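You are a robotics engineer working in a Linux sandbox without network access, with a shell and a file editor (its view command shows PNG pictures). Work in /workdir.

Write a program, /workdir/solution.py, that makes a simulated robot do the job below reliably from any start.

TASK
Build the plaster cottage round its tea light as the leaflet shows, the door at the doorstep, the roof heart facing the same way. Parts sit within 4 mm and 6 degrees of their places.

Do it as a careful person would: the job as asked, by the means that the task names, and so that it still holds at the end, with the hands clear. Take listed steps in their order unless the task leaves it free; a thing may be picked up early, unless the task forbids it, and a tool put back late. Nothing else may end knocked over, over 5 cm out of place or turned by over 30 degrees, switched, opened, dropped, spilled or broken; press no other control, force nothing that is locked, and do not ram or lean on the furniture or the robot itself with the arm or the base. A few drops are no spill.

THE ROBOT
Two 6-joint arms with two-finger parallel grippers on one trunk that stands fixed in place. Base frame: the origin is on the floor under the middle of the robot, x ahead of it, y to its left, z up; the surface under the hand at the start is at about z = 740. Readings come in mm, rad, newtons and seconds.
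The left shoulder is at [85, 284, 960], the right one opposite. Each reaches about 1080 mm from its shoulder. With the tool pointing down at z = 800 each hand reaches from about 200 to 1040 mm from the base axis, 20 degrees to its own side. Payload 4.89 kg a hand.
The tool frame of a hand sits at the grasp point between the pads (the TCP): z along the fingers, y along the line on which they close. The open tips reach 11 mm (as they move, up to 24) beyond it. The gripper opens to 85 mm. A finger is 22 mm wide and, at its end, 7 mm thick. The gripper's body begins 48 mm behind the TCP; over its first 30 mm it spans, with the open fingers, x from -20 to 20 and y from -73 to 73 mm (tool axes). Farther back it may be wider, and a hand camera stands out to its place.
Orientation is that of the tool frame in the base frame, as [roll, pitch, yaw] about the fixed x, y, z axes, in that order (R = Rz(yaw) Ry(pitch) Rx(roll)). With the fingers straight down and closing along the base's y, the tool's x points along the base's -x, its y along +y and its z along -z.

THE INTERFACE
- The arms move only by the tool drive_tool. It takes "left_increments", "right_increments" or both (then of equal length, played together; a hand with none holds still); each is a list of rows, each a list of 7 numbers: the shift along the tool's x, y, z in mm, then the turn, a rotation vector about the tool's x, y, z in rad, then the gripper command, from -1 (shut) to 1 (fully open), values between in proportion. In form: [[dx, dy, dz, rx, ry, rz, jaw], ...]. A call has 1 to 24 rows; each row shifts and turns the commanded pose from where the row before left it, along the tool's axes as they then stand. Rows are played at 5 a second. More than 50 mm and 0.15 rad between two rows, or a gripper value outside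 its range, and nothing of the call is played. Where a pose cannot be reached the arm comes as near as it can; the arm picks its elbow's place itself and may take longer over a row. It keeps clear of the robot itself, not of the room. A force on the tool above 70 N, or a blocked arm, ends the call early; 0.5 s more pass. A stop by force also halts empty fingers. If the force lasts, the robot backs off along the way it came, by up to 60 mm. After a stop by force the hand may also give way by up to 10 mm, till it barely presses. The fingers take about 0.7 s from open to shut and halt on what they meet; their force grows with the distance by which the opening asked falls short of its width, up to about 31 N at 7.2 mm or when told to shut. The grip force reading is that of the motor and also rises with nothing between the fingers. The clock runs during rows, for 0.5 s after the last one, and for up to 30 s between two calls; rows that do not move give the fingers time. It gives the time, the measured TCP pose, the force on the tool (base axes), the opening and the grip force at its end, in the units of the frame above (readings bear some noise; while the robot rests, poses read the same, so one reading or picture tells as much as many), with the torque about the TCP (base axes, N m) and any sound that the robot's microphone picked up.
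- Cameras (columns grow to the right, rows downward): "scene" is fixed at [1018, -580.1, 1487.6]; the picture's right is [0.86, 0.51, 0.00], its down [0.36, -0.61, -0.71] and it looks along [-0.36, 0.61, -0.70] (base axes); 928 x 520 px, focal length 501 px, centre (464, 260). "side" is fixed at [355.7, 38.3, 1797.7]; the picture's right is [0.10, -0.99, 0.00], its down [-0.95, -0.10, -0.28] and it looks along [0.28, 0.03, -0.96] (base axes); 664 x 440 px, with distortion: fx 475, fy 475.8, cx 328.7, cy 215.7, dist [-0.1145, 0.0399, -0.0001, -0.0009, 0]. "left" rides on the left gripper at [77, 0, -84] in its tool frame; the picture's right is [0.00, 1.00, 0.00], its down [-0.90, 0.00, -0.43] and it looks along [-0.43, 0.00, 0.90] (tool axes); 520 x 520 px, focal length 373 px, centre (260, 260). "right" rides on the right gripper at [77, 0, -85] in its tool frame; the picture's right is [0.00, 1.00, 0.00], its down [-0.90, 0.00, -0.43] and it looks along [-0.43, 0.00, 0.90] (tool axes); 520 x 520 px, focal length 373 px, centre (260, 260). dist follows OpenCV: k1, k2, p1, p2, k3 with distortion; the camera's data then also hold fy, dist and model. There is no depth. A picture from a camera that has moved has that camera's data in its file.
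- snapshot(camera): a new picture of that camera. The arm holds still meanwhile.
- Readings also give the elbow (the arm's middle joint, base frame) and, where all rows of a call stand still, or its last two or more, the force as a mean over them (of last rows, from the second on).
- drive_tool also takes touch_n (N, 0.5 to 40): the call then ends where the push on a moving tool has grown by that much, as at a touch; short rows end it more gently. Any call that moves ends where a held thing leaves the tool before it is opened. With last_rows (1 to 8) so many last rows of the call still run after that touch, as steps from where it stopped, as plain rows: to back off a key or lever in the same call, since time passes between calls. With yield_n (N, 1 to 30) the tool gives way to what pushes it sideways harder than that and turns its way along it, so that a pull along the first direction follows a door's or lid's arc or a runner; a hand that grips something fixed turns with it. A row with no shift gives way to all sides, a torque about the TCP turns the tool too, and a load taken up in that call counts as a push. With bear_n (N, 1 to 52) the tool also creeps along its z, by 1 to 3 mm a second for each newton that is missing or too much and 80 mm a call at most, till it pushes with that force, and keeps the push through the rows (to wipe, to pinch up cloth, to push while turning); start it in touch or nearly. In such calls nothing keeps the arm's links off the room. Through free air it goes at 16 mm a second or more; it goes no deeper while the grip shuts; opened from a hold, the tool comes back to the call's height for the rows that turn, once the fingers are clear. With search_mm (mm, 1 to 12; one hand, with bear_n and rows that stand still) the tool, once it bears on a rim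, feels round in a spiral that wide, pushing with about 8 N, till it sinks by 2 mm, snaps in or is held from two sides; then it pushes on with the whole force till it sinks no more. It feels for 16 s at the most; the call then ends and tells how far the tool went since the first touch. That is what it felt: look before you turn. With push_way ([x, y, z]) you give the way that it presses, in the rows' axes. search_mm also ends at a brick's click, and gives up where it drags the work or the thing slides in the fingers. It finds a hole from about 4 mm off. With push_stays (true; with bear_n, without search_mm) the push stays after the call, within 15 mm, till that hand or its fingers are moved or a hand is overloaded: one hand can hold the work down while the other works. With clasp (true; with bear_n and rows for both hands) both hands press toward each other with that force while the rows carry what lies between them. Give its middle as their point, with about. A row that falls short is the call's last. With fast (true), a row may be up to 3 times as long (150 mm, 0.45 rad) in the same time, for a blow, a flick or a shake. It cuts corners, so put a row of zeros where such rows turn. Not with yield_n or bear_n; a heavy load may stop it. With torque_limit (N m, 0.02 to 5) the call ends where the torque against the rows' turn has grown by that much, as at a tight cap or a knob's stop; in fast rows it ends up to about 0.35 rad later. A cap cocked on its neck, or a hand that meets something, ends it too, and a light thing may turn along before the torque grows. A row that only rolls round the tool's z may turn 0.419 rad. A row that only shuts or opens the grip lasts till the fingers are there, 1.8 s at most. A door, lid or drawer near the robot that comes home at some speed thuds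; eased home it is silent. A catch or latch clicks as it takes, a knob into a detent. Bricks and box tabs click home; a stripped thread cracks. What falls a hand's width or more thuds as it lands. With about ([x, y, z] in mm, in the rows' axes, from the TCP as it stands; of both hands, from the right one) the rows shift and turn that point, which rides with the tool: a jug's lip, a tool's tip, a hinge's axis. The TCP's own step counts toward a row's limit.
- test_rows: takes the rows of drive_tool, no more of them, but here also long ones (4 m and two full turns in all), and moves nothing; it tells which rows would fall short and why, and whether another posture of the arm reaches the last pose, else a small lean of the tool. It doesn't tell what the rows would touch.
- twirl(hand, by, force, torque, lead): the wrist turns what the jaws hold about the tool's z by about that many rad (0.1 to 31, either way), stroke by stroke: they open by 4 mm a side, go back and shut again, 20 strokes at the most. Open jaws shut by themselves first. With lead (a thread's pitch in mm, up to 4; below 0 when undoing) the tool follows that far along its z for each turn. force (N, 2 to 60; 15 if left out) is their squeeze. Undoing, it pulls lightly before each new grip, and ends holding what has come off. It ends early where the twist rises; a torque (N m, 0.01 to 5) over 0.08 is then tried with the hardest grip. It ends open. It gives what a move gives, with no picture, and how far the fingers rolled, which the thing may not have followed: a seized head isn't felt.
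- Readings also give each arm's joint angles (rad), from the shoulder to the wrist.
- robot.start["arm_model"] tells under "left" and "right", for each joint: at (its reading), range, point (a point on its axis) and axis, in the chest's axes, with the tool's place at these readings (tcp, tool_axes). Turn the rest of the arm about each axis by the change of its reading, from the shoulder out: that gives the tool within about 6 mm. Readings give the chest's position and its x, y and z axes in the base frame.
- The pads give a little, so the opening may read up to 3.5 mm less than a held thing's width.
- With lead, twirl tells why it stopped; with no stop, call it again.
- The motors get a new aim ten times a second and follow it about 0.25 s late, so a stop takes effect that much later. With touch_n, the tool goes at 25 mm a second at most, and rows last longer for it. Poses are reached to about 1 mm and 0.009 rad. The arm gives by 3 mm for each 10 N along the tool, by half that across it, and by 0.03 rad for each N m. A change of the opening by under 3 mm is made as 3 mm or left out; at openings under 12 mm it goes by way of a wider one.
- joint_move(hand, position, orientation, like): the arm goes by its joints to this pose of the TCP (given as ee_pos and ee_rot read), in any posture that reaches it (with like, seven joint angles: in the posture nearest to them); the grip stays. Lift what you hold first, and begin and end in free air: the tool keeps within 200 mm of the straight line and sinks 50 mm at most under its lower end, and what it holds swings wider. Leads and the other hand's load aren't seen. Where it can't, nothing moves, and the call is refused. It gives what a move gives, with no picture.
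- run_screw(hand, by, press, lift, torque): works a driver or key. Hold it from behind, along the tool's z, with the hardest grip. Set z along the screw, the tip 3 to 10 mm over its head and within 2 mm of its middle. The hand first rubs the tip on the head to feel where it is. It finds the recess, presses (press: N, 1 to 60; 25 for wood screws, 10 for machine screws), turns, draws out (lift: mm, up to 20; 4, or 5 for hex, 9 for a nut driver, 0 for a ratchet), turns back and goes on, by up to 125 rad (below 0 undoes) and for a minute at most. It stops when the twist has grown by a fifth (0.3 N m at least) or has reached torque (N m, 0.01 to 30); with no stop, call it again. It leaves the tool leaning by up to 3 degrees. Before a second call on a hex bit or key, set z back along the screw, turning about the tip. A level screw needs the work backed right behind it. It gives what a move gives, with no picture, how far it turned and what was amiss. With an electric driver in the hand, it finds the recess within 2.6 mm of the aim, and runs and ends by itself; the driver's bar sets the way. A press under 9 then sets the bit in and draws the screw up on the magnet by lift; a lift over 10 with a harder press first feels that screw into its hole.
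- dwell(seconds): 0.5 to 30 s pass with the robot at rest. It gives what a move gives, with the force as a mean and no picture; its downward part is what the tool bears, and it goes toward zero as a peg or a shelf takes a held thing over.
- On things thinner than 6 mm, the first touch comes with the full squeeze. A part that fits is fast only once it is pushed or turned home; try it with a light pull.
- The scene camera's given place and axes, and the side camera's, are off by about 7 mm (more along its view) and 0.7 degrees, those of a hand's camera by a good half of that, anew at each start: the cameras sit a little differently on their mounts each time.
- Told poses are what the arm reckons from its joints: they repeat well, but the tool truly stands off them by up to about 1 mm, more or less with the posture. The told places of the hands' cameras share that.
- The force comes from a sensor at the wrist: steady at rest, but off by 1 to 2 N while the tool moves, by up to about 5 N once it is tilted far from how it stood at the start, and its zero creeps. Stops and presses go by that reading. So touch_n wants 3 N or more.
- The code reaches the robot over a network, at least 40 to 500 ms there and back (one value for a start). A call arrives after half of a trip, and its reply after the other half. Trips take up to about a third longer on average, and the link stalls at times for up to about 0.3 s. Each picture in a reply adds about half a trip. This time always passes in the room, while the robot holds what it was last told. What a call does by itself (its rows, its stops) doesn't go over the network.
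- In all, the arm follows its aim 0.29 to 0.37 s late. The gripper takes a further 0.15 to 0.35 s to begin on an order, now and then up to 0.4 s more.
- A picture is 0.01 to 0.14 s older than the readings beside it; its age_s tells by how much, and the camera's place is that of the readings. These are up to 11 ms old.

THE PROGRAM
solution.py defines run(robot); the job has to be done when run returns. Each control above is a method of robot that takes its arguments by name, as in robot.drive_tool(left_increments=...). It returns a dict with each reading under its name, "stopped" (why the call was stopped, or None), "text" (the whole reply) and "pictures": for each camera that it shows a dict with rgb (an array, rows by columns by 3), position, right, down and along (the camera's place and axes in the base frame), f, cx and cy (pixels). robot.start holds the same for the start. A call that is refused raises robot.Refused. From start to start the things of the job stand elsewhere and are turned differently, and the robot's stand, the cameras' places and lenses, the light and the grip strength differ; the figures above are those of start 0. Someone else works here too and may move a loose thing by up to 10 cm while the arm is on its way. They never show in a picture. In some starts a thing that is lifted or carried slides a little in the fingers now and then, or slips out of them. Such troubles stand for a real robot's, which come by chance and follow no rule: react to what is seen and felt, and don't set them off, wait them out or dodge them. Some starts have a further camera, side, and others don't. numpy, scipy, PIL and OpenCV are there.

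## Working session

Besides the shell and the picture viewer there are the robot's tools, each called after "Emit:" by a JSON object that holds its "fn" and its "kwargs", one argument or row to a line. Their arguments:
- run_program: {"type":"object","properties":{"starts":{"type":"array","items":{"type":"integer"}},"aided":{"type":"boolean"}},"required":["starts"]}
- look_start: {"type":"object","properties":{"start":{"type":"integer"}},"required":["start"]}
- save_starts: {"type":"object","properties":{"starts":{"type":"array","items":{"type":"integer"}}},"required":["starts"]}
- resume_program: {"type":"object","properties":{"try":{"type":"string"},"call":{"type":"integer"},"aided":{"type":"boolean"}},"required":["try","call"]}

Start 0 reads:
time: 0.0
left_ee_pos: [602.9, 382.9, 1064.3]
left_ee_rot: [3.141, 0.0, 3.142]
left_force: [0.0, 0.0, 0.0]
left_torque: [0.0, 0.0, 0.0]
left_gripper_width: 85.2
left_finger_force: 0.0
left_joint angles: [-0.18, 0.101, 0.0, 1.665, 1.768, 1.571, -0.18]
left_elbow: [103.9, 420.9, 1383.0]
right_ee_pos: [628.3, -259.5, 1032.5]
right_ee_rot: [3.142, 0.0, -3.142]
right_force: [0.0, 0.0, 0.0]
right_torque: [0.0, 0.0, 0.0]
right_gripper_width: 85.2
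right_finger_force: 0.1
right_joint angles: [0.047, 0.229, 0.0, 1.599, 1.827, 1.571, 0.045]
right_elbow: [156.1, -409.1, 1374.0]
chest position: [-0.0, -0.1, 960.0]
chest axes: [[1.0, 0.0, 0.0], [0.0, 1.0, 0.0], [0.0, 0.0, 1.0]]
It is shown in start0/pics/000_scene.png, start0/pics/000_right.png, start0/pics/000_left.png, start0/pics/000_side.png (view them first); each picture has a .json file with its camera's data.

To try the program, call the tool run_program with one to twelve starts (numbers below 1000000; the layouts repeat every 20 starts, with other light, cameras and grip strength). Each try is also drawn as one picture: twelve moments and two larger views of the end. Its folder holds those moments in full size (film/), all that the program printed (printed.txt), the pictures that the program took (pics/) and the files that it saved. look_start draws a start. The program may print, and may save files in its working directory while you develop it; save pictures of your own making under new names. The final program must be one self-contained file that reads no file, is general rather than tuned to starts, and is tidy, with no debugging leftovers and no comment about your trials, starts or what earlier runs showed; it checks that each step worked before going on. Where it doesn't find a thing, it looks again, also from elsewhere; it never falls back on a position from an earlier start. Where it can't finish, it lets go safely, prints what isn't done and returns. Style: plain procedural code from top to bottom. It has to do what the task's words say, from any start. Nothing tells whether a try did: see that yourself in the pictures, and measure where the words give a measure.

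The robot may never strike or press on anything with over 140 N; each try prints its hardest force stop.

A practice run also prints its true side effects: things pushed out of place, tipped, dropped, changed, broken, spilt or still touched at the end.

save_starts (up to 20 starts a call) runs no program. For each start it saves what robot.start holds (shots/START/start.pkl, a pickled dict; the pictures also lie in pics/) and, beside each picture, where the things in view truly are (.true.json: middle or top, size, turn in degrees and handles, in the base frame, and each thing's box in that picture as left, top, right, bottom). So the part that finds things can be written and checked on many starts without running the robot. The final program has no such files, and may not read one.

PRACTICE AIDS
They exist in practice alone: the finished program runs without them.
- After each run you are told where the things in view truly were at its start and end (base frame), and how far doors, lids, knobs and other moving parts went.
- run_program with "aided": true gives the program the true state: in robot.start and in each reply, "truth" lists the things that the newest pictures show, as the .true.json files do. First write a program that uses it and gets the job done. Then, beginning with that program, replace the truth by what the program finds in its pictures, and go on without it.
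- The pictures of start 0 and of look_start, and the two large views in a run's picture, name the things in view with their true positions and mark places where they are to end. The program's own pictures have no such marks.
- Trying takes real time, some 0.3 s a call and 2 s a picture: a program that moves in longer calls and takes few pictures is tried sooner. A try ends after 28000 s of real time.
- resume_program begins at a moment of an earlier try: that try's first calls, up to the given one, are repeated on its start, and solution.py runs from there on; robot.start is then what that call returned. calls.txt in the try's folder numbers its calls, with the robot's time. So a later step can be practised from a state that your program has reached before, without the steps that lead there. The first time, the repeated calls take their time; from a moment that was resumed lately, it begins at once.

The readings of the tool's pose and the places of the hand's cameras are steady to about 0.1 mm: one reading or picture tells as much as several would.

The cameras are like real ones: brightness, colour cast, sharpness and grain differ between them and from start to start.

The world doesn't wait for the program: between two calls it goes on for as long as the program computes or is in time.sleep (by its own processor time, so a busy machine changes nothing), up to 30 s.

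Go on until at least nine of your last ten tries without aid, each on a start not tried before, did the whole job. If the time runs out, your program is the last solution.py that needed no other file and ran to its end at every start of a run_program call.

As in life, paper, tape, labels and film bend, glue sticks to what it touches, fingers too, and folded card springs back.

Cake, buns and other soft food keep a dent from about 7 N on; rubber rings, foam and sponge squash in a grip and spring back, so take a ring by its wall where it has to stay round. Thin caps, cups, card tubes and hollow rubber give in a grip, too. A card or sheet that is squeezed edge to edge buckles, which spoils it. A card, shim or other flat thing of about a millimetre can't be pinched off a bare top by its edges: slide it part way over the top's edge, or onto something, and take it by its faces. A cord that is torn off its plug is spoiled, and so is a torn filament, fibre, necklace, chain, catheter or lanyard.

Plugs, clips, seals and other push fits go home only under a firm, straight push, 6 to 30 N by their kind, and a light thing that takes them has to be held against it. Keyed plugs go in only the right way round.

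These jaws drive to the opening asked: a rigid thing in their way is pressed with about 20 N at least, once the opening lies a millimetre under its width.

```bash
cd /workdir; ls -laR . | head -50; for f in start0/pics/*.json; do echo $f; cat $f; echo; done; nproc; free -g; python3 -V; pip list 2>/dev/null
```

```text
.:
total 16
drwxr-xr-x  4 agent agent 4096 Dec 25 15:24 .
drwxr-xr-x 22 root  root  4096 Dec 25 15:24 ..
drwxr-xr-x  2 agent agent 4096 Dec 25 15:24 pics
drwxr-xr-x  3 agent agent 4096 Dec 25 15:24 start0

./pics:
total 8
drwxr-xr-x 2 agent agent 4096 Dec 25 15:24 .
drwxr-xr-x 4 agent agent 4096 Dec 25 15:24 ..

./start0:
total 12
drwxr-xr-x 3 agent agent 4096 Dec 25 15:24 .
drwxr-xr-x 4 agent agent 4096 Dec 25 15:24 ..
drwxr-xr-x 2 agent agent 4096 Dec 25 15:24 pics

./start0/pics:
total 1696
drwxr-xr-x 2 agent agent   4096 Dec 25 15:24 .
drwxr-xr-x 3 agent agent   4096 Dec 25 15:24 ..
-rw-r--r-- 1 agent agent    193 Jan  1  1970 000_left.json
-rw-r--r-- 1 agent agent 310363 Jan  1  1970 000_left.png
-rw-r--r-- 1 agent agent    192 Jan  1  1970 000_right.json
-rw-r--r-- 1 agent agent 303098 Jan  1  1970 000_right.png
-rw-r--r-- 1 agent agent    197 Jan  1  1970 000_scene.json
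-rw-r--r-- 1 agent agent 682542 Jan  1  1970 000_scene.png
-rw-r--r-- 1 agent agent    275 Jan  1  1970 000_side.json
-rw-r--r-- 1 agent agent 411222 Jan  1  1970 000_side.png
start0/pics/000_left.json
{"position": [525.5, 382.0, 1149.3], "right": [0.0003, 1.0, 0.0011], "down": [0.9021, -0.0008, 0.4316], "along": [0.4316, 0.0009, -0.9021], "f": 373.2, "cx": 260.0, "cy": 260.0, "age_s": 0.026}
start0/pics/000_right.json
{"position": [550.2, -259.9, 1116.9], "right": [0.0004, 1.0, 0.0014], "down": [0.9024, -0.0009, 0.431], "along": [0.431, 0.0011, -0.9024], "f": 373.2, "cx": 260.0, "cy": 260.0, "age_s": 0.053}
start0/pics/000_scene.json
{"position": [1018.0, -580.1, 1487.6], "right": [0.8586, 0.5126, 0.0], "down": [0.3613, -0.6051, -0.7095], "along": [-0.3637, 0.6092, -0.7047], "f": 501.0, "cx": 464.0, "cy": 260.0, "age_s": 0.024}
start0/pics/000_side.json
{"position": [355.7, 38.3, 1797.7], "right": [0.1031, -0.9947, 0.0], "down": [-0.9536, -0.0989, -0.2843], "along": [0.2828, 0.0293, -0.9587], "f": 475.0, "cx": 328.7, "cy": 215.7, "fy": 475.8, "dist": [-0.1145, 0.0399, -0.0001, -0.0009, 0], "model": "radial", "age_s": 0.028}
2
               total        used        free      shared  buff/cache   available
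Mem:               3           0           3           0           0           3
Swap:              0           0           0
Python 3.13.15
```

View /workdir/start0/pics/000_scene.png

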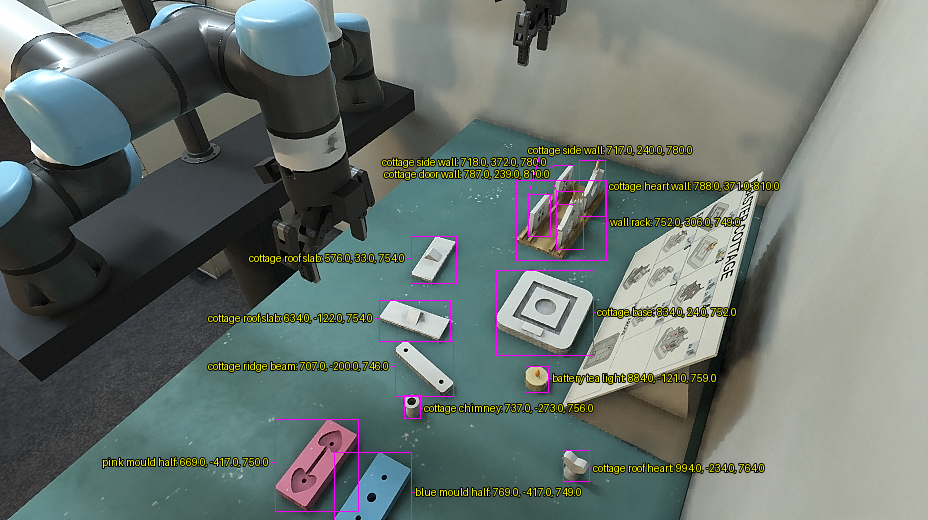

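View /workdir/start0/pics/000_right.png

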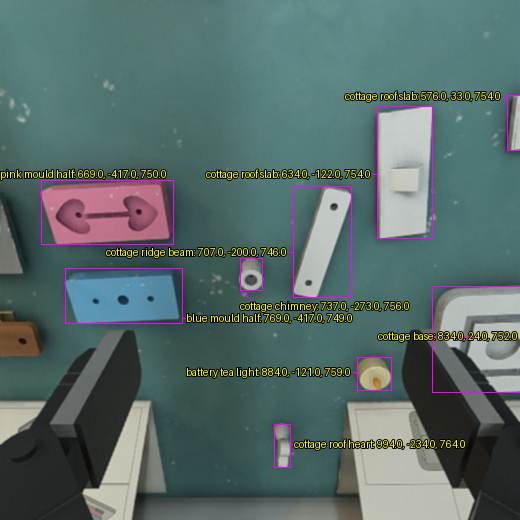

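View /workdir/start0/pics/000_left.png

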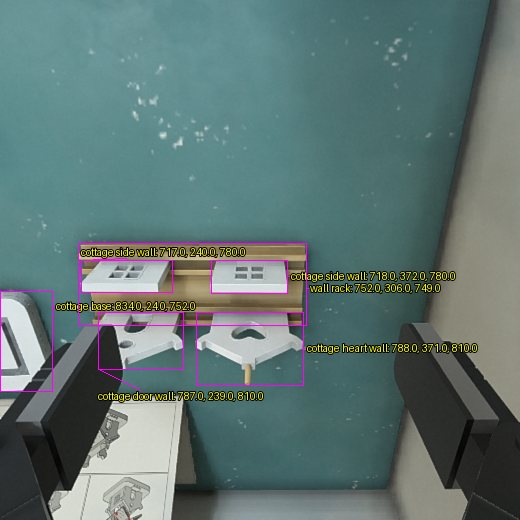

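View /workdir/start0/pics/000_side.png

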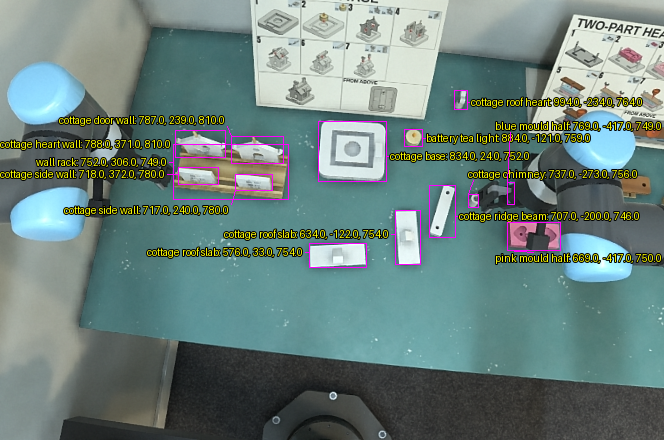

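Emit:
{"fn": "save_starts", "kwargs": {
  "starts": [0,1,2,3,4,5,6,7,8,9,10,11,12,13,14,15,16,17,18,19]
}}

```text
shots/0: start.pkl, pics/000_scene.true.json, pics/000_right.true.json, pics/000_left.true.json, pics/000_side.true.json
shots/1: start.pkl, pics/000_scene.true.json, pics/000_right.true.json, pics/000_left.true.json, pics/000_side.true.json
shots/2: start.pkl, pics/000_scene.true.json, pics/000_right.true.json, pics/000_left.true.json, pics/000_side.true.json
shots/3: start.pkl, pics/000_scene.true.json, pics/000_right.true.json, pics/000_left.true.json, pics/000_side.true.json
shots/4: start.pkl, pics/000_scene.true.json, pics/000_right.true.json, pics/000_left.true.json, pics/000_side.true.json
shots/5: start.pkl, pics/000_scene.true.json, pics/000_right.true.json, pics/000_left.true.json, pics/000_side.true.json
shots/6: start.pkl, pics/000_scene.true.json, pics/000_right.true.json, pics/000_left.true.json, pics/000_side.true.json
shots/7: start.pkl, pics/000_scene.true.json, pics/000_right.true.json, pics/000_left.true.json, pics/000_side.true.json
shots/8: start.pkl, pics/000_scene.true.json, pics/000_right.true.json, pics/000_left.true.json, pics/000_side.true.json
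shots/9: start.pkl, pics/000_scene.true.json, pics/000_right.true.json, pics/000_left.true.json, pics/000_side.true.json
shots/10: start.pkl, pics/000_scene.true.json, pics/000_right.true.json, pics/000_left.true.json, pics/000_side.true.json
shots/11: start.pkl, pics/000_scene.true.json, pics/000_right.true.json, pics/000_left.true.json, pics/000_side.true.json
shots/12: start.pkl, pics/000_scene.true.json, pics/000_right.true.json, pics/000_left.true.json, pics/000_side.true.json
shots/13: start.pkl, pics/000_scene.true.json, pics/000_right.true.json, pics/000_left.true.json, pics/000_side.true.json
shots/14: start.pkl, pics/000_scene.true.json, pics/000_right.true.json, pics/000_left.true.json, pics/000_side.true.json
shots/15: start.pkl, pics/000_scene.true.json, pics/000_right.true.json, pics/000_left.true.json, pics/000_side.true.json
shots/16: start.pkl, pics/000_scene.true.json, pics/000_right.true.json, pics/000_left.true.json, pics/000_side.true.json
shots/17: start.pkl, pics/000_scene.true.json, pics/000_right.true.json, pics/000_left.true.json, pics/000_side.true.json
shots/18: start.pkl, pics/000_scene.true.json, pics/000_right.true.json, pics/000_left.true.json, pics/000_side.true.json
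shots/19: start.pkl, pics/000_scene.true.json, pics/000_right.true.json, pics/000_left.true.json, pics/000_side.true.json
```

```bash
cd /workdir; python3 -c "
import numpy, scipy, cv2, PIL
print(numpy.__version__, scipy.__version__, cv2.__version__, PIL.__version__)
import pkgutil
print([m.name for m in pkgutil.iter_modules() if not m.name.startswith('_')][-400:])
"; which gcc g++
```

```text
2.3.5 1.16.1 4.12.0 12.3.0
['cv2', 'robot_link', 'abc', 'antigravity', 'argparse', 'ast', 'asyncio', 'base64', 'bdb', 'bisect', 'bz2', 'cProfile', 'calendar', 'cmd', 'code', 'codecs', 'codeop', 'collections', 'colorsys', 'compileall', 'concurrent', 'configparser', 'contextlib', 'contextvars', 'copy', 'copyreg', 'csv', 'ctypes', 'curses', 'dataclasses', 'datetime', 'dbm', 'decimal', 'difflib', 'dis', 'doctest', 'email', 'encodings', 'ensurepip', 'enum', 'filecmp', 'fileinput', 'fnmatch', 'fractions', 'ftplib', 'functools', 'genericpath', 'getopt', 'getpass', 'gettext', 'glob', 'graphlib', 'gzip', 'hashlib', 'heapq', 'hmac', 'html', 'http', 'idlelib', 'imaplib', 'importlib', 'inspect', 'io', 'ipaddress', 'json', 'keyword', 'linecache', 'locale', 'logging', 'lzma', 'mailbox', 'mimetypes', 'modulefinder', 'multiprocessing', 'netrc', 'ntpath', 'nturl2path', 'numbers', 'opcode', 'operator', 'optparse', 'os', 'pathlib', 'pdb', 'pickle', 'pickletools', 'pkgutil', 'platform', 'plistlib', 'poplib', 'posixpath', 'pprint', 'profile', 'pstats', 'pty', 'py_compile', 'pyclbr', 'pydoc', 'pydoc_data', 'queue', 'quopri', 'random', 're', 'reprlib', 'rlcompleter', 'runpy', 'sched', 'secrets', 'selectors', 'shelve', 'shlex', 'shutil', 'signal', 'site', 'smtplib', 'socket', 'socketserver', 'sqlite3', 'sre_compile', 'sre_constants', 'sre_parse', 'ssl', 'stat', 'statistics', 'string', 'stringprep', 'struct',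 'subprocess', 'symtable', 'sysconfig', 'tabnanny', 'tarfile', 'tempfile', 'test', 'textwrap', 'this', 'threading', 'timeit', 'tkinter', 'token', 'tokenize', 'tomllib', 'trace', 'traceback', 'tracemalloc', 'tty', 'turtle', 'turtledemo', 'types', 'typing', 'unittest', 'urllib', 'uuid', 'venv', 'warnings', 'wave', 'weakref', 'webbrowser', 'wsgiref', 'xml', 'xmlrpc', 'zipapp', 'zipfile', 'zipimport', 'zoneinfo', 'array', 'binascii', 'cmath', 'fcntl', 'grp', 'math', 'mmap', 'pyexpat', 'readline', 'resource', 'select', 'syslog', 'termios', 'unicodedata', 'xxlimited', 'xxlimited_35', 'xxsubtype', 'zlib', 'OpenGL', 'PIL', 'absl', 'etils', 'fsspec', 'glfw', 'importlib_resources', 'mujoco', 'numpy', 'scipy', 'typing_extensions', 'zipp']which: no gcc in (/usr/local/sbin:/usr/local/bin:/usr/sbin:/usr/bin:/sbin:/bin)
which: no g++ in (/usr/local/sbin:/usr/local/bin:/usr/sbin:/usr/bin:/sbin:/bin)
```

```bash
cd /workdir; ls shots/0 shots/0/pics; for c in scene right left side; do python3 -c "
import json
d=json.load(open('shots/0/pics/000_$c.true.json'))
print(json.dumps(d)[:6000])
"; done; python3 -c "
import pickle
d=pickle.load(open('shots/0/start.pkl','rb'))
for k,v in d.items():
    if k=='pictures':
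        for c,p in v.items(): print(c,{a:(b if a!='rgb' else b.shape) for a,b in p.items()})
    else: print(k,v)
"
```

```text
shots/0:
pics
start.pkl

shots/0/pics:
000_left.json
000_left.png
000_left.true.json
000_right.json
000_right.png
000_right.true.json
000_scene.json
000_scene.png
000_scene.true.json
000_side.json
000_side.png
000_side.true.json
{"time_s": 0.0, "things": [{"name": "cottage base", "centre": [834.0, 24.0, 752.0], "size": [144.0, 156.0, 25.0], "yaw": 2.0, "tilt": 0, "foot_top_z": [740.0, 765.0], "box": [496, 270, 593, 355]}, {"name": "battery tea light", "centre": [884.0, -121.0, 759.0], "size": [38.0, 38.0, 38.0], "yaw": -161.0, "tilt": 0, "foot_top_z": [740.0, 778.0], "box": [525, 366, 548, 392]}, {"name": "cottage heart wall", "centre": [788.0, 371.0, 810.0], "size": [118.0, 10.0, 125.0], "yaw": -91.0, "tilt": 0, "foot_top_z": [748.0, 872.0], "box": [579, 160, 605, 216]}, {"name": "cottage door wall", "centre": [787.0, 239.0, 810.0], "size": [118.0, 10.0, 125.0], "yaw": -91.0, "tilt": 0, "foot_top_z": [748.0, 872.0], "box": [556, 191, 583, 249]}, {"name": "cottage side wall", "centre": [718.0, 372.0, 780.0], "size": [78.0, 10.0, 64.0], "yaw": -91.0, "tilt": 0, "foot_top_z": [748.0, 812.0], "box": [553, 165, 573, 204]}, {"name": "cottage side wall", "centre": [717.0, 240.0, 780.0], "size": [78.0, 10.0, 64.0], "yaw": -91.0, "tilt": 0, "foot_top_z": [748.0, 812.0], "box": [528, 194, 550, 236]}, {"name": "cottage roof slab", "centre": [576.0, 33.0, 754.0], "size": [48.0, 124.0, 28.0], "yaw": -171.0, "tilt": 0, "foot_top_z": [740.0, 768.0], "box": [411, 236, 456, 283]}, {"name": "cottage roof slab", "centre": [634.0, -122.0, 754.0], "size": [48.0, 124.0, 28.0], "yaw": 98.0, "tilt": 0, "foot_top_z": [740.0, 768.0], "box": [379, 300, 450, 341]}, {"name":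 "cottage ridge beam", "centre": [707.0, -200.0, 746.0], "size": [28.0, 124.0, 13.0], "yaw": -104.0, "tilt": 0, "foot_top_z": [740.0, 753.0], "box": [395, 341, 453, 396]}, {"name": "cottage chimney", "centre": [737.0, -273.0, 756.0], "size": [23.0, 23.0, 32.0], "yaw": -17.0, "tilt": 0, "foot_top_z": [740.0, 772.0], "box": [404, 395, 420, 418]}, {"name": "cottage roof heart", "centre": [994.0, -234.0, 764.0], "size": [36.0, 22.0, 48.0], "yaw": 175.0, "tilt": 0, "foot_top_z": [740.0, 788.0], "box": [563, 450, 589, 481]}, {"name": "pink mould half", "centre": [669.0, -417.0, 750.0], "size": [118.0, 56.0, 20.0], "yaw": -87.0, "tilt": 0, "foot_top_z": [740.0, 760.0], "box": [275, 419, 358, 511]}, {"name": "blue mould half", "centre": [769.0, -417.0, 749.0], "size": [118.0, 56.0, 18.0], "yaw": -87.0, "tilt": 0, "foot_top_z": [740.0, 758.0], "box": [334, 452, 411, 520]}, {"name": "wall rack", "centre": [752.0, 306.0, 749.0], "size": [260.0, 110.0, 18.0], "yaw": -91.0, "tilt": 0, "foot_top_z": [740.0, 758.0], "box": [516, 180, 606, 260]}]}
{"time_s": 0.0, "things": [{"name": "cottage base", "centre": [834.0, 24.0, 752.0], "size": [144.0, 156.0, 25.0], "yaw": 2.0, "tilt": 0, "foot_top_z": [740.0, 765.0], "box": [432, 286, 520, 392]}, {"name": "battery tea light", "centre": [884.0, -121.0, 759.0], "size": [38.0, 38.0, 38.0], "yaw": -161.0, "tilt": 0, "foot_top_z": [740.0, 778.0], "box": [357, 357, 391, 390]}, {"name": "cottage heart wall", "centre": [788.0, 371.0, 810.0], "size": [118.0, 10.0, 125.0], "yaw": -91.0, "tilt": 0, "foot_top_z": [748.0, 872.0]}, {"name": "cottage door wall", "centre": [787.0, 239.0, 810.0], "size": [118.0, 10.0, 125.0], "yaw": -91.0, "tilt": 0, "foot_top_z": [748.0, 872.0]}, {"name": "cottage side wall", "centre": [718.0, 372.0, 780.0], "size": [78.0, 10.0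, 64.0], "yaw": -91.0, "tilt": 0, "foot_top_z": [748.0, 812.0]}, {"name": "cottage side wall", "centre": [717.0, 240.0, 780.0], "size": [78.0, 10.0, 64.0], "yaw": -91.0, "tilt": 0, "foot_top_z": [748.0, 812.0]}, {"name": "cottage roof slab", "centre": [576.0, 33.0, 754.0], "size": [48.0, 124.0, 28.0], "yaw": -171.0, "tilt": 0, "foot_top_z": [740.0, 768.0], "box": [507, 95, 520, 150]}, {"name": "cottage roof slab", "centre": [634.0, -122.0, 754.0], "size": [48.0, 124.0, 28.0], "yaw": 98.0, "tilt": 0, "foot_top_z": [740.0, 768.0], "box": [377, 106, 432, 238]}, {"name": "cottage ridge beam", "centre": [707.0, -200.0, 746.0], "size": [28.0, 124.0, 13.0], "yaw": -104.0, "tilt": 0, "foot_top_z": [740.0, 753.0], "box": [293, 186, 351, 297]}, {"name": "cottage chimney", "centre": [737.0, -273.0, 756.0], "size": [23.0, 23.0, 32.0], "yaw": -17.0, "tilt": 0, "foot_top_z": [740.0, 772.0], "box": [240, 258, 262, 290]}, {"name": "cottage roof heart", "centre": [994.0, -234.0, 764.0], "size": [36.0, 22.0, 48.0], "yaw": 175.0, "tilt": 0, "foot_top_z": [740.0, 788.0], "box": [274, 424, 290, 467]}, {"name": "pink mould half", "centre": [669.0, -417.0, 750.0], "size": [118.0, 56.0, 20.0], "yaw": -87.0, "tilt": 0, "foot_top_z": [740.0, 760.0], "box": [41, 180, 173, 244]}, {"name": "blue mould half", "centre": [769.0, -417.0, 749.0], "size": [118.0, 56.0, 18.0], "yaw": -87.0, "tilt": 0, "foot_top_z": [740.0, 758.0], "box": [65, 268, 182, 323]}, {"name": "wall rack", "centre": [752.0, 306.0, 749.0], "size": [260.0, 110.0, 18.0], "yaw": -91.0, "tilt": 0, "foot_top_z": [740.0, 758.0]}]}
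{"time_s": 0.0, "things": [{"name": "cottage base", "centre": [834.0, 24.0, 752.0], "size": [144.0, 156.0, 25.0], "yaw": 2.0, "tilt": 0, "foot_top_z": [740.0, 765.0], "box": [0, 291, 52, 391]}, {"name": "battery tea light", "centre": [884.0, -121.0, 759.0], "size": [38.0, 38.0, 38.0], "yaw": -161.0, "tilt": 0, "foot_top_z": [740.0, 778.0]}, {"name": "cottage heart wall", "centre": [788.0, 371.0, 810.0], "size": [118.0, 10.0, 125.0], "yaw": -91.0, "tilt": 0, "foot_top_z": [748.0, 872.0], "box": [196, 312, 303, 385]}, {"name": "cottage door wall", "centre": [787.0, 239.0, 810.0], "size": [118.0, 10.0, 125.0], "yaw": -91.0, "tilt": 0, "foot_top_z": [748.0, 872.0], "box": [98, 312, 183, 369]}, {"name": "cottage side wall", "centre": [718.0, 372.0, 780.0], "size": [78.0, 10.0, 64.0], "yaw": -91.0, "tilt": 0, "foot_top_z": [748.0, 812.0], "box": [211, 260, 287, 293]}, {"name": "cottage side wall", "centre": [717.0, 240.0, 780.0], "size": [78.0, 10.0, 64.0], "yaw": -91.0, "tilt": 0, "foot_top_z": [748.0, 812.0], "box": [81, 260, 172, 292]}, {"name": "cottage roof slab", "centre": [576.0, 33.0, 754.0], "size": [48.0, 124.0, 28.0], "yaw": -171.0, "tilt": 0, "foot_top_z": [740.0, 768.0]}, {"name": "cottage roof slab", "centre": [634.0, -122.0, 754.0], "size": [48.0, 124.0, 28.0], "yaw": 98.0, "tilt": 0, "foot_top_z": [740.0, 768.0]}, {"name": "cottage ridge beam", "centre": [707.0, -200.0, 746.0], "size": [28.0, 124.0, 13.0], "yaw": -104.0, "tilt": 0, "foot_top_z": [740.0, 753.0]}, {"name": "cottage chimney", "centre": [737.0, -273.0, 756.0], "size": [23.0, 23.0, 32.0], "yaw": -17.0, "tilt": 0, "foot_top_z": [740.0, 772.0]}, {"name": "cottage roof heart", "centre": [994.0, -234.0, 764.0], "size": [36.0, 22.0, 48.0], "yaw": 175.0, "tilt": 0, "foot_top_z": [740.0, 788.0]}, {"name":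 "pink mould half", "centre": [669.0, -417.0, 750.0], "size": [118.0, 56.0, 20.0], "yaw": -87.0, "tilt": 0, "foot_top_z": [740.0, 760.0]}, {"name": "blue mould half", "centre": [769.0, -417.0, 749.0], "size": [118.0, 56.0, 18.0], "yaw": -87.0, "tilt": 0, "foot_top_z": [740.0, 758.0]}, {"name": "wall rack", "centre": [752.0, 306.0, 749.0], "size": [260.0, 110.0, 18.0], "yaw": -91.0, "tilt": 0, "foot_top_z": [740.0, 758.0], "box": [78, 243, 306, 325]}]}
{"time_s": 0.0, "things": [{"name": "cottage base", "centre": [834.0, 24.0, 752.0], "size": [144.0, 156.0, 25.0], "yaw": 2.0, "tilt": 0, "foot_top_z": [740.0, 765.0], "box": [318, 121, 386, 181]}, {"name": "battery tea light", "centre": [884.0, -121.0, 759.0], "size": [38.0, 38.0, 38.0], "yaw": -161.0, "tilt": 0, "foot_top_z": [740.0, 778.0], "box": [404, 129, 422, 146]}, {"name": "cottage heart wall", "centre": [788.0, 371.0, 810.0], "size": [118.0, 10.0, 125.0], "yaw": -91.0, "tilt": 0, "foot_top_z": [748.0, 872.0], "box": [175, 130, 225, 157]}, {"name": "cottage door wall", "centre": [787.0, 239.0, 810.0], "size": [118.0, 10.0, 125.0], "yaw": -91.0, "tilt": 0, "foot_top_z": [748.0, 872.0], "box": [231, 136, 283, 163]}, {"name": "cottage side wall", "centre": [718.0, 372.0, 780.0], "size": [78.0, 10.0, 64.0], "yaw": -91.0, "tilt": 0, "foot_top_z": [748.0, 812.0], "box": [178, 167, 218, 184]}, {"name": "cottage side wall", "centre": [717.0, 240.0, 780.0], "size": [78.0, 10.0, 64.0], "yaw": -91.0, "tilt": 0, "foot_top_z": [748.0, 812.0], "box": [235, 174, 272, 190]}, {"name": "cottage roof slab", "centre": [576.0, 33.0, 754.0], "size": [48.0, 124.0, 28.0], "yaw": -171.0, "tilt": 0, "foot_top_z": [740.0, 768.0], "box": [309, 243, 366, 267]}, {"name": "cottage roof slab", "centre": [634.0, -122.0, 754.0], "size": [48.0, 124.0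, 28.0], "yaw": 98.0, "tilt": 0, "foot_top_z": [740.0, 768.0], "box": [395, 210, 420, 264]}, {"name": "cottage ridge beam", "centre": [707.0, -200.0, 746.0], "size": [28.0, 124.0, 13.0], "yaw": -104.0, "tilt": 0, "foot_top_z": [740.0, 753.0], "box": [429, 185, 455, 237]}, {"name": "cottage chimney", "centre": [737.0, -273.0, 756.0], "size": [23.0, 23.0, 32.0], "yaw": -17.0, "tilt": 0, "foot_top_z": [740.0, 772.0], "box": [468, 194, 478, 207]}, {"name": "cottage roof heart", "centre": [994.0, -234.0, 764.0], "size": [36.0, 22.0, 48.0], "yaw": 175.0, "tilt": 0, "foot_top_z": [740.0, 788.0], "box": [454, 90, 467, 109]}, {"name": "pink mould half", "centre": [669.0, -417.0, 750.0], "size": [118.0, 56.0, 20.0], "yaw": -87.0, "tilt": 0, "foot_top_z": [740.0, 760.0], "box": [507, 222, 560, 250]}, {"name": "blue mould half", "centre": [769.0, -417.0, 749.0], "size": [118.0, 56.0, 18.0], "yaw": -87.0, "tilt": 0, "foot_top_z": [740.0, 758.0], "box": [507, 182, 514, 204]}, {"name": "wall rack", "centre": [752.0, 306.0, 749.0], "size": [260.0, 110.0, 18.0], "yaw": -91.0, "tilt": 0, "foot_top_z": [740.0, 758.0], "box": [173, 144, 288, 199]}]}
stopped None
text time: 0.0
left_ee_pos: [602.9, 382.9, 1064.3]
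left_ee_rot: [3.141, 0.0, 3.142]
left_force: [0.0, 0.0, 0.0]
left_torque: [0.0, 0.0, 0.0]
left_gripper_width: 85.2
left_finger_force: 0.0
left_joint angles: [-0.18, 0.101, 0.0, 1.665, 1.768, 1.571, -0.18]
left_elbow: [103.9, 420.9, 1383.0]
right_ee_pos: [628.3, -259.5, 1032.5]
right_ee_rot: [3.142, 0.0, -3.142]
right_force: [0.0, 0.0, 0.0]
right_torque: [0.0, 0.0, 0.0]
right_gripper_width: 85.2
right_finger_force: 0.1
right_joint angles: [0.047, 0.229, 0.0, 1.599, 1.827, 1.571, 0.045]
right_elbow: [156.1, -409.1, 1374.0]
chest position: [-0.0, -0.1, 960.0]
chest axes: [[1.0, 0.0, 0.0], [0.0, 1.0, 0.0], [0.0, 0.0, 1.0]]
time 0.0
left_ee_pos [602.9, 382.9, 1064.3]
left_ee_rot [3.141, 0.0, 3.142]
left_force [0.0, 0.0, 0.0]
left_torque [0.0, 0.0, 0.0]
left_gripper_width 85.2
left_finger_force 0.0
left_joint angles [-0.18, 0.101, 0.0, 1.665, 1.768, 1.571, -0.18]
left_elbow [103.9, 420.9, 1383.0]
right_ee_pos [628.3, -259.5, 1032.5]
right_ee_rot [3.142, 0.0, -3.142]
right_force [0.0, 0.0, 0.0]
right_torque [0.0, 0.0, 0.0]
right_gripper_width 85.2
right_finger_force 0.1
right_joint angles [0.047, 0.229, 0.0, 1.599, 1.827, 1.571, 0.045]
right_elbow [156.1, -409.1, 1374.0]
chest position [-0.0, -0.1, 960.0]
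chest axes [[1.0, 0.0, 0.0], [0.0, 1.0, 0.0], [0.0, 0.0, 1.0]]
scene {'position': array([1018. , -580.1, 1487.6]), 'right': array([0.8586, 0.5126, 0.    ]), 'down': array([ 0.3613, -0.6051, -0.7095]), 'along': array([-0.3637,  0.6092, -0.7047]), 'f': 501.0, 'cx': 464.0, 'cy': 260.0, 'age_s': 0.024, 'rgb': (520, 928, 3)}
right {'position': array([ 550.2, -259.9, 1116.9]), 'right': array([4.0e-04, 1.0e+00, 1.4e-03]), 'down': array([ 9.024e-01, -9.000e-04,  4.310e-01]), 'along': array([ 0.431 ,  0.0011, -0.9024]), 'f': 373.2, 'cx': 260.0, 'cy': 260.0, 'age_s': 0.053, 'rgb': (520, 520, 3)}
left {'position': array([ 525.5,  382. , 1149.3]), 'right': array([3.0e-04, 1.0e+00, 1.1e-03]), 'down': array([ 9.021e-01, -8.000e-04,  4.316e-01]), 'along': array([ 4.316e-01,  9.000e-04, -9.021e-01]), 'f': 373.2, 'cx': 260.0, 'cy': 260.0, 'age_s': 0.026, 'rgb': (520, 520, 3)}
side {'position': array([ 355.7,   38.3, 1797.7]), 'right': array([ 0.1031, -0.9947,  0.    ]), 'down': array([-0.9536, -0.0989, -0.2843]), 'along': array([ 0.2828,  0.0293, -0.9587]), 'f': 475.0, 'cx': 328.7, 'cy': 215.7, 'fy': 475.8, 'dist': array([-1.145e-01,  3.990e-02, -1.000e-04, -9.000e-04,  0.000e+00]), 'model': 'radial', 'age_s': 0.028, 'rgb': (440, 664, 3)}
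arm_model {'left': {'at': [-0.18064, 0.10158, 0.0, 1.66574, 1.76802, 1.57045, -0.18047], 'range': [[-2.96706, 2.96706], [-1.65806, 1.95477], [0.0, 0.0], [0.03491, 2.86234], [-1.15192, 4.76475], [-2.96706, 2.96706], [-3.05433, 3.05433]], 'point': [[60.0, 420.0, 0.0], [84.8, 284.2, 0.0], [84.8, 284.2, 0.0], [103.7, 420.9, 422.8], [481.9, 489.9, 346.2], [504.7, 365.0, 346.2], [603.1, 382.9, 246.3]], 'axis': [[0.0, 0.0, -1.0], [-0.1796, 0.9837, 0.0], [0.0, 0.0, 0.0], [-0.1796, 0.9837, 0.0], [0.1796, -0.9837, 0.0], [0.9837, 0.1796, 0.0006], [-0.0006, 0.0002, 1.0]], 'slides': [False, False, False, False, False, False, False], 'tcp': [603.2, 382.9, 104.2], 'tool_axes': [[-1.0, -0.0002, -0.0006], [-0.0002, 1.0, -0.0002], [0.0006, -0.0002, -1.0]]}, 'right': {'at': [0.04625, 0.22794, 0.0, 1.59925, 1.82701, 1.5708, 0.04608], 'range': [[-2.96706, 2.96706], [-1.65806, 1.95477], [0.0, 0.0], [0.03491, 2.86234], [-1.15192, 4.76475], [-2.96706, 2.96706], [-3.05433, 3.05433]], 'point': [[60.0, -420.0, 0.0], [53.6, -282.1, 0.0], [53.6, -282.1, 0.0], [155.6, -408.6, 414.0], [534.4, -391.0, 314.5], [528.5, -264.2, 314.5], [628.4, -259.5, 214.5]], 'axis': [[0.0, 0.0, 1.0], [-0.0463, 0.9989, 0.0], [0.0, 0.0, 0.0], [-0.0463, 0.9989, 0.0], [0.0463, -0.9989, 0.0], [-0.9989, -0.0463, 0.0002], [-0.0002, 0.0, -1.0]], 'slides': [False, False, False, False, False, False, False], 'tcp': [628.4, -259.5, 72.5], 'tool_axes': [[-1.0, -0.0002, 0.0002], [-0.0002, 1.0, 0.0], [-0.0002, 0.0, -1.0]]}}
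```

```bash
cd /workdir; mkdir -p dev; cat > dev/summ.py <<'E'
import json,pickle,glob
for s in range(20):
    d=pickle.load(open(f'shots/{s}/start.pkl','rb'))
    T={}
    print('START',s, 'L',d['left_ee_pos'],d['left_ee_rot'],'R',d['right_ee_pos'],d['right_ee_rot'],'chest',d['chest position'],list(d['pictures']) if 'pictures' in d else [k for k in d if k in('scene','side')])
    t=json.load(open(f'shots/{s}/pics/000_scene.true.json'))
    for th in t['things']:
        print('   ',th['name'],th['centre'],th['size'],th['yaw'],th['tilt'],th['foot_top_z'], 'box' in th)
E
python3 dev/summ.py | head -120
```

```text
START 0 L [602.9, 382.9, 1064.3] [3.141, 0.0, 3.142] R [628.3, -259.5, 1032.5] [3.142, 0.0, -3.142] chest [-0.0, -0.1, 960.0] ['scene', 'right', 'left', 'side']
    cottage base [834.0, 24.0, 752.0] [144.0, 156.0, 25.0] 2.0 0 [740.0, 765.0] True
    battery tea light [884.0, -121.0, 759.0] [38.0, 38.0, 38.0] -161.0 0 [740.0, 778.0] True
    cottage heart wall [788.0, 371.0, 810.0] [118.0, 10.0, 125.0] -91.0 0 [748.0, 872.0] True
    cottage door wall [787.0, 239.0, 810.0] [118.0, 10.0, 125.0] -91.0 0 [748.0, 872.0] True
    cottage side wall [718.0, 372.0, 780.0] [78.0, 10.0, 64.0] -91.0 0 [748.0, 812.0] True
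    cottage side wall [717.0, 240.0, 780.0] [78.0, 10.0, 64.0] -91.0 0 [748.0, 812.0] True
    cottage roof slab [576.0, 33.0, 754.0] [48.0, 124.0, 28.0] -171.0 0 [740.0, 768.0] True
    cottage roof slab [634.0, -122.0, 754.0] [48.0, 124.0, 28.0] 98.0 0 [740.0, 768.0] True
    cottage ridge beam [707.0, -200.0, 746.0] [28.0, 124.0, 13.0] -104.0 0 [740.0, 753.0] True
    cottage chimney [737.0, -273.0, 756.0] [23.0, 23.0, 32.0] -17.0 0 [740.0, 772.0] True
    cottage roof heart [994.0, -234.0, 764.0] [36.0, 22.0, 48.0] 175.0 0 [740.0, 788.0] True
    pink mould half [669.0, -417.0, 750.0] [118.0, 56.0, 20.0] -87.0 0 [740.0, 760.0] True
    blue mould half [769.0, -417.0, 749.0] [118.0, 56.0, 18.0] -87.0 0 [740.0, 758.0] True
    wall rack [752.0, 306.0, 749.0] [260.0, 110.0, 18.0] -91.0 0 [740.0, 758.0] True
START 1 L [544.9, 359.0, 1000.7] [3.141, -0.002, 3.141] R [611.8, -196.3, 1030.3] [-3.141, 0.0, -3.141] chest [0.1, -0.1, 960.0] ['scene', 'right', 'left', 'side']
    cottage base [706.0, 56.0, 752.0] [144.0, 156.0, 25.0] -80.0 0 [740.0, 765.0] True
    battery tea light [844.0, -92.0, 759.0] [38.0, 38.0, 38.0] 114.0 0 [740.0, 778.0] True
    cottage heart wall [715.0, 384.0, 810.0] [118.0, 10.0, 125.0] -115.0 0 [748.0, 872.0] True
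    cottage door wall [659.0, 264.0, 810.0] [118.0, 10.0, 125.0] -115.0 0 [748.0, 872.0] True
    cottage side wall [652.0, 413.0, 780.0] [78.0, 10.0, 64.0] -115.0 0 [748.0, 812.0] True
    cottage side wall [596.0, 294.0, 780.0] [78.0, 10.0, 64.0] -115.0 0 [748.0, 812.0] True
    cottage roof slab [676.0, -71.0, 754.0] [48.0, 124.0, 28.0] -92.0 0 [740.0, 768.0] True
    cottage roof slab [528.0, -179.0, 754.0] [48.0, 124.0, 28.0] 109.0 0 [740.0, 768.0] True
    cottage ridge beam [692.0, -220.0, 746.0] [28.0, 124.0, 13.0] -98.0 0 [740.0, 753.0] True
    cottage chimney [556.0, 4.0, 756.0] [23.0, 23.0, 32.0] 8.0 0 [740.0, 772.0] True
    cottage roof heart [850.0, -174.0, 764.0] [36.0, 22.0, 48.0] -95.0 0 [740.0, 788.0] True
    wall rack [655.0, 339.0, 749.0] [260.0, 110.0, 18.0] -115.0 0 [740.0, 758.0] True
    pink mould half [619.0, -417.0, 750.0] [118.0, 56.0, 20.0] -87.0 0 [740.0, 760.0] False
    blue mould half [719.0, -417.0, 749.0] [118.0, 56.0, 18.0] -87.0 0 [740.0, 758.0] True
START 2 L [510.6, 328.7, 989.7] [-3.142, 0.0, 3.141] R [658.8, -272.9, 1058.5] [-3.141, 0.0, -3.141] chest [-0.1, -0.0, 960.0] ['scene', 'right', 'left', 'side']
    cottage base [623.0, 54.0, 752.0] [144.0, 156.0, 25.0] -93.0 0 [740.0, 765.0] True
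    battery tea light [804.0, -1.0, 759.0] [38.0, 38.0, 38.0] 8.0 0 [740.0, 778.0] True
    cottage heart wall [717.0, 372.0, 810.0] [118.0, 10.0, 125.0] -81.0 0 [748.0, 872.0] True
    cottage door wall [738.0, 242.0, 810.0] [118.0, 10.0, 125.0] -81.0 0 [748.0, 872.0] True
    cottage side wall [648.0, 360.0, 780.0] [78.0, 10.0, 64.0] -81.0 0 [748.0, 812.0] True
    cottage side wall [669.0, 230.0, 780.0] [78.0, 10.0, 64.0] -81.0 0 [748.0, 812.0] True
    cottage roof slab [777.0, -80.0, 754.0] [48.0, 124.0, 28.0] 99.0 0 [740.0, 768.0] True
    cottage roof slab [832.0, -296.0, 754.0] [48.0, 124.0, 28.0] -110.0 0 [740.0, 768.0] True
    cottage ridge beam [615.0, -103.0, 746.0] [28.0, 124.0, 13.0] 53.0 0 [740.0, 753.0] True
    cottage chimney [665.0, -264.0, 756.0] [23.0, 23.0, 32.0] 150.0 0 [740.0, 772.0] True
    cottage roof heart [725.0, -204.0, 764.0] [36.0, 22.0, 48.0] 39.0 0 [740.0, 788.0] True
    wall rack [693.0, 301.0, 749.0] [260.0, 110.0, 18.0] -81.0 0 [740.0, 758.0] True
    pink mould half [619.0, -417.0, 750.0] [118.0, 56.0, 20.0] -87.0 0 [740.0, 760.0] True
    blue mould half [719.0, -417.0, 749.0] [118.0, 56.0, 18.0] -87.0 0 [740.0, 758.0] True
START 3 L [653.1, 347.1, 994.2] [3.142, 0.0, -3.141] R [543.6, -136.7, 1011.7] [3.142, 0.0, 3.141] chest [0.2, -0.1, 959.9] ['scene', 'right', 'left', 'side']
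    cottage base [659.0, 43.0, 752.0] [144.0, 156.0, 25.0] -86.0 0 [740.0, 765.0] True
    battery tea light [797.0, 47.0, 759.0] [38.0, 38.0, 38.0] -176.0 0 [740.0, 778.0] True
    cottage heart wall [675.0, 390.0, 810.0] [118.0, 10.0, 125.0] -106.0 0 [748.0, 872.0] True
    cottage door wall [639.0, 263.0, 810.0] [118.0, 10.0, 125.0] -106.0 0 [748.0, 872.0] True
    cottage side wall [607.0, 408.0, 780.0] [78.0, 10.0, 64.0] -106.0 0 [748.0, 812.0] True
    cottage side wall [572.0, 281.0, 780.0] [78.0, 10.0, 64.0] -106.0 0 [748.0, 812.0] True
    cottage roof slab [596.0, -81.0, 754.0] [48.0, 124.0, 28.0] -96.0 0 [740.0, 768.0] True
    cottage roof slab [665.0, -212.0, 754.0] [48.0, 124.0, 28.0] 96.0 0 [740.0, 768.0] True
    cottage ridge beam [789.0, -138.0, 746.0] [28.0, 124.0, 13.0] -29.0 0 [740.0, 753.0] True
    cottage chimney [487.0, -244.0, 756.0] [23.0, 23.0, 32.0] 111.0 0 [740.0, 772.0] True
    cottage roof heart [799.0, -294.0, 764.0] [36.0, 22.0, 48.0] -36.0 0 [740.0, 788.0] True
    wall rack [623.0, 336.0, 749.0] [260.0, 110.0, 18.0] -106.0 0 [740.0, 758.0] True
    pink mould half [619.0, -417.0, 750.0] [118.0, 56.0, 20.0] -87.0 0 [740.0, 760.0] True
    blue mould half [719.0, -417.0, 749.0] [118.0, 56.0, 18.0] -87.0 0 [740.0, 758.0] True
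START 4 L [685.4, 270.9, 1049.0] [3.142, 0.002, -3.14] R [540.2, -264.6, 1075.1] [-3.141, 0.0, 3.142] chest [0.1, 0.2, 959.9] ['scene', 'right', 'left', 'side']
    cottage base [663.0, 58.0, 752.0] [144.0, 156.0, 25.0] 122.0 0 [740.0, 765.0] True
    battery tea light [774.0, -187.0, 759.0] [38.0, 38.0, 38.0] -163.0 0 [740.0, 778.0] True
    cottage heart wall [671.0, 366.0, 810.0] [118.0, 10.0, 125.0] -117.0 0 [748.0, 872.0] True
    cottage door wall [611.0, 249.0, 810.0] [118.0, 10.0, 125.0] -117.0 0 [748.0, 872.0] True
    cottage side wall [609.0, 398.0, 780.0] [78.0, 10.0, 64.0] -117.0 0 [748.0, 812.0] True
    cottage side wall [548.0, 281.0, 780.0] [78.0, 10.0, 64.0] -117.0 0 [748.0, 812.0] True
    cottage roof slab [508.0, -264.0, 754.0] [48.0, 124.0, 28.0] 103.0 0 [740.0, 768.0] True
    cottage roof slab [696.0, -89.0, 754.0] [48.0, 124.0, 28.0] 93.0 0 [740.0, 768.0] True
    cottage ridge beam [888.0, -254.0, 746.0] [28.0, 124.0, 13.0] -59.0 0 [740.0, 753.0] True
    cottage chimney [626.0, -186.0, 756.0] [23.0, 23.0, 32.0] -157.0 0 [740.0, 772.0] True
    cottage roof heart [699.0, -264.0, 764.0] [36.0, 22.0, 48.0] 47.0 0 [740.0, 788.0] True
    wall rack [610.0, 324.0, 749.0] [260.0, 110.0, 18.0] -117.0 0 [740.0, 758.0] True
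    pink mould half [619.0, -417.0, 750.0] [118.0, 56.0, 20.0] -87.0 0 [740.0, 760.0] True
    cottage leaflet [953.0, 138.0, 873.0] [420.0, 193.0, 265.0] -83.0 0 [740.0, 1005.0] True
    blue mould half [719.0, -417.0, 749.0] [118.0, 56.0, 18.0] -87.0 0 [740.0, 758.0] True
START 5 L [547.5, 357.7, 1041.3] [3.142, 0.0, -3.141] R [541.1, -145.0, 1076.7] [-3.142, 0.0, -3.142] chest [-0.0, 0.0, 960.0] ['scene', 'right', 'left', 'side']
    cottage base [719.0, 97.0, 752.0] [144.0, 156.0, 25.0] -90.0 0 [740.0, 765.0] True
    battery tea light [865.0, 120.0, 759.0] [38.0, 38.0, 38.0] -168.0 0 [740.0, 778.0] True
    cottage heart wall [695.0, 396.0, 810.0] [118.0, 10.0, 125.0] -83.0 0 [748.0, 872.0] True
    cottage door wall [712.0, 266.0, 810.0] [118.0, 10.0, 125.0] -83.0 0 [748.0, 872.0] True
    cottage side wall [626.0, 387.0, 780.0] [78.0, 10.0, 64.0] -83.0 0 [748.0, 812.0] True
    cottage side wall [643.0, 257.0, 780.0] [78.0, 10.0, 64.0] -83.0 0 [748.0, 812.0] True
    cottage roof slab [806.0, -36.0, 754.0] [48.0, 124.0, 28.0] -101.0 0 [740.0, 768.0] True
    cottage roof slab [605.0, -125.0, 754.0] [48.0, 124.0, 28.0] -95.0 0 [740.0, 768.0] True
    cottage ridge beam [730.0, -161.0, 746.0] [28.0, 124.0, 13.0] 21.0 0 [740.0, 753.0] True
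    cottage chimney [717.0, -257.0, 756.0] [23.0, 23.0, 32.0] 80.0 0 [740.0, 772.0] True
    cottage roof heart [869.0, -112.0, 764.0] [36.0, 22.0, 48.0] 158.0 0 [740.0, 788.0] True
    wall rack [669.0, 327.0, 749.0] [260.0, 110.0, 18.0] -83.0 0 [740.0, 758.0] True
    pink mould half [669.0, -367.0, 750.0] [118.0, 56.0, 20.0] -87.0 0 [740.0, 760.0] True
START 6 L [686.4, 399.7, 1073.9] [-3.141, 0.0, -3.142] R [550.8, -105.5, 1009.0] [3.141, 0.002, -3.142] chest [-0.1, 0.1, 960.3] ['scene', 'right', 'left', 'side']
    cottage base [769.0, 147.0, 752.0] [144.0, 156.0, 25.0] -90.0 0 [740.0, 765.0] True
    battery tea light [902.0, 106.0, 759.0] [38.0, 38.0, 38.0] -145.0 0 [740.0, 778.0] True
    cottage heart wall [775.0, 461.0, 810.0] [118.0, 10.0, 125.0] -83.0 0 [748.0, 872.0] True
    cottage door wall [791.0, 330.0, 810.0] [118.0, 10.0, 125.0] -83.0 0 [748.0, 872.0] True
    cottage side wall [705.0, 453.0, 780.0] [78.0, 10.0, 64.0] -83.0 0 [748.0, 812.0] True
    cottage side wall [722.0, 322.0, 780.0] [78.0, 10.0, 64.0] -83.0 0 [748.0, 812.0] True
    cottage roof slab [800.0, -45.0, 754.0] [48.0, 124.0, 28.0] -77.0 0 [740.0, 768.0] True
    cottage roof slab [962.0, -154.0, 754.0] [48.0, 124.0, 28.0] -9.0 0 [740.0, 768.0] True
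    cottage ridge beam [669.0, -148.0, 746.0] [28.0, 124.0, 13.0] -171.0 0 [740.0, 753.0] True
    cottage chimney [638.0, 101.0, 756.0] [23.0, 23.0, 32.0] 103.0 0 [740.0, 772.0] True
    cottage roof heart [1010.0, -23.0, 764.0] [36.0, 22.0, 48.0] 178.0 0 [740.0, 788.0] True
    wall rack [748.0, 392.0, 749.0] [260.0, 110.0, 18.0] -83.0 0 [740.0, 758.0] True
    pink mould half [719.0, -317.0, 750.0] [118.0, 56.0, 20.0] -87.0 0 [740.0, 760.0] True
    blue mould half [819.0, -317.0, 749.0] [118.0, 56.0, 18.0] -87.0 0 [740.0, 758.0] True
START 7 L [699.0, 397.9, 991.1] [3.141, 0.0, -3.141] R [551.0, -105.1, 1058.6] [3.142, 0.002, -3.14] chest [-0.1, 0.0, 959.8] ['scene', 'right', 'left', 'side']
    cottage base [542.0, 93.0, 752.0] [144.0, 156.0, 25.0] -90.0 0 [740.0, 765.0] True
    battery tea light [896.0, -160.0, 759.0] [38.0, 38.0, 38.0] -161.0 0 [740.0, 778.0] True
    cottage heart wall [636.0, 389.0, 810.0] [118.0, 10.0, 125.0] -80.0 0 [748.0, 872.0] True
    cottage door wall [658.0, 259.0, 810.0] [118.0, 10.0, 125.0] -80.0 0 [748.0, 872.0] True
    cottage side wall [567.0, 377.0, 780.0] [78.0, 10.0, 64.0] -80.0 0 [748.0, 812.0] True
    cottage side wall [589.0, 247.0, 780.0] [78.0, 10.0, 64.0] -80.0 0 [748.0, 812.0] True
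    cottage roof slab [526.0, -85.0, 754.0] [48.0, 124.0, 28.0] 8.0 0 [740.0, 768.0] True
    cottage roof slab [711.0, -49.0, 754.0] [48.0, 124.0, 28.0] -8.0 0 [740.0, 768.0] True
    cottage ridge beam [664.0, -213.0, 746.0] [28.0, 124.0, 13.0] -101.0 0 [740.0, 753.0] True
    cottage chimney [668.0, 101.0, 756.0] [23.0, 23.0, 32.0] 178.0 0 [740.0, 772.0] True
    cottage roof heart [721.0, -146.0, 764.0] [36.0, 22.0, 48.0] -22.0 0 [740.0, 788.0] True
    wall rack [612.0, 318.0, 749.0] [260.0, 110.0, 18.0] -80.0 0 [740.0, 758.0] True
    cottage leaflet [927.0, 132.0, 873.0] [420.0, 193.0, 265.0] -88.0 0 [740.0, 1005.0] True
    pink mould half [569.0, -367.0, 750.0] [118.0, 56.0, 20.0] -87.0 0 [740.0, 760.0] TrueTraceback (most recent call last):
  File "/workdir/dev/summ.py", line 8, in <module>
    print('   ',th['name'],th['centre'],th['size'],th['yaw'],th['tilt'],th['foot_top_z'], 'box' in th)
    ~~~~~^^^^^^^^^^^^^^^^^^^^^^^^^^^^^^^^^^^^^^^^^^^^^^^^^^^^^^^^^^^^^^^^^^^^^^^^^^^^^^^^^^^^^^^^^^^^^
BrokenPipeError: [Errno 32] Broken pipe
```

```bash
cd /workdir; python3 -c "
from PIL import Image
for k in range(0,20,4):
    W=Image.new('RGB',(928*2,520*2))
    for i in range(4):
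        W.paste(Image.open(f'shots/{k+i}/pics/000_scene.png'),((i%2)*928,(i//2)*520))
    W.save(f'dev/scenes{k}.png')
"
```

```text
(no output)
```

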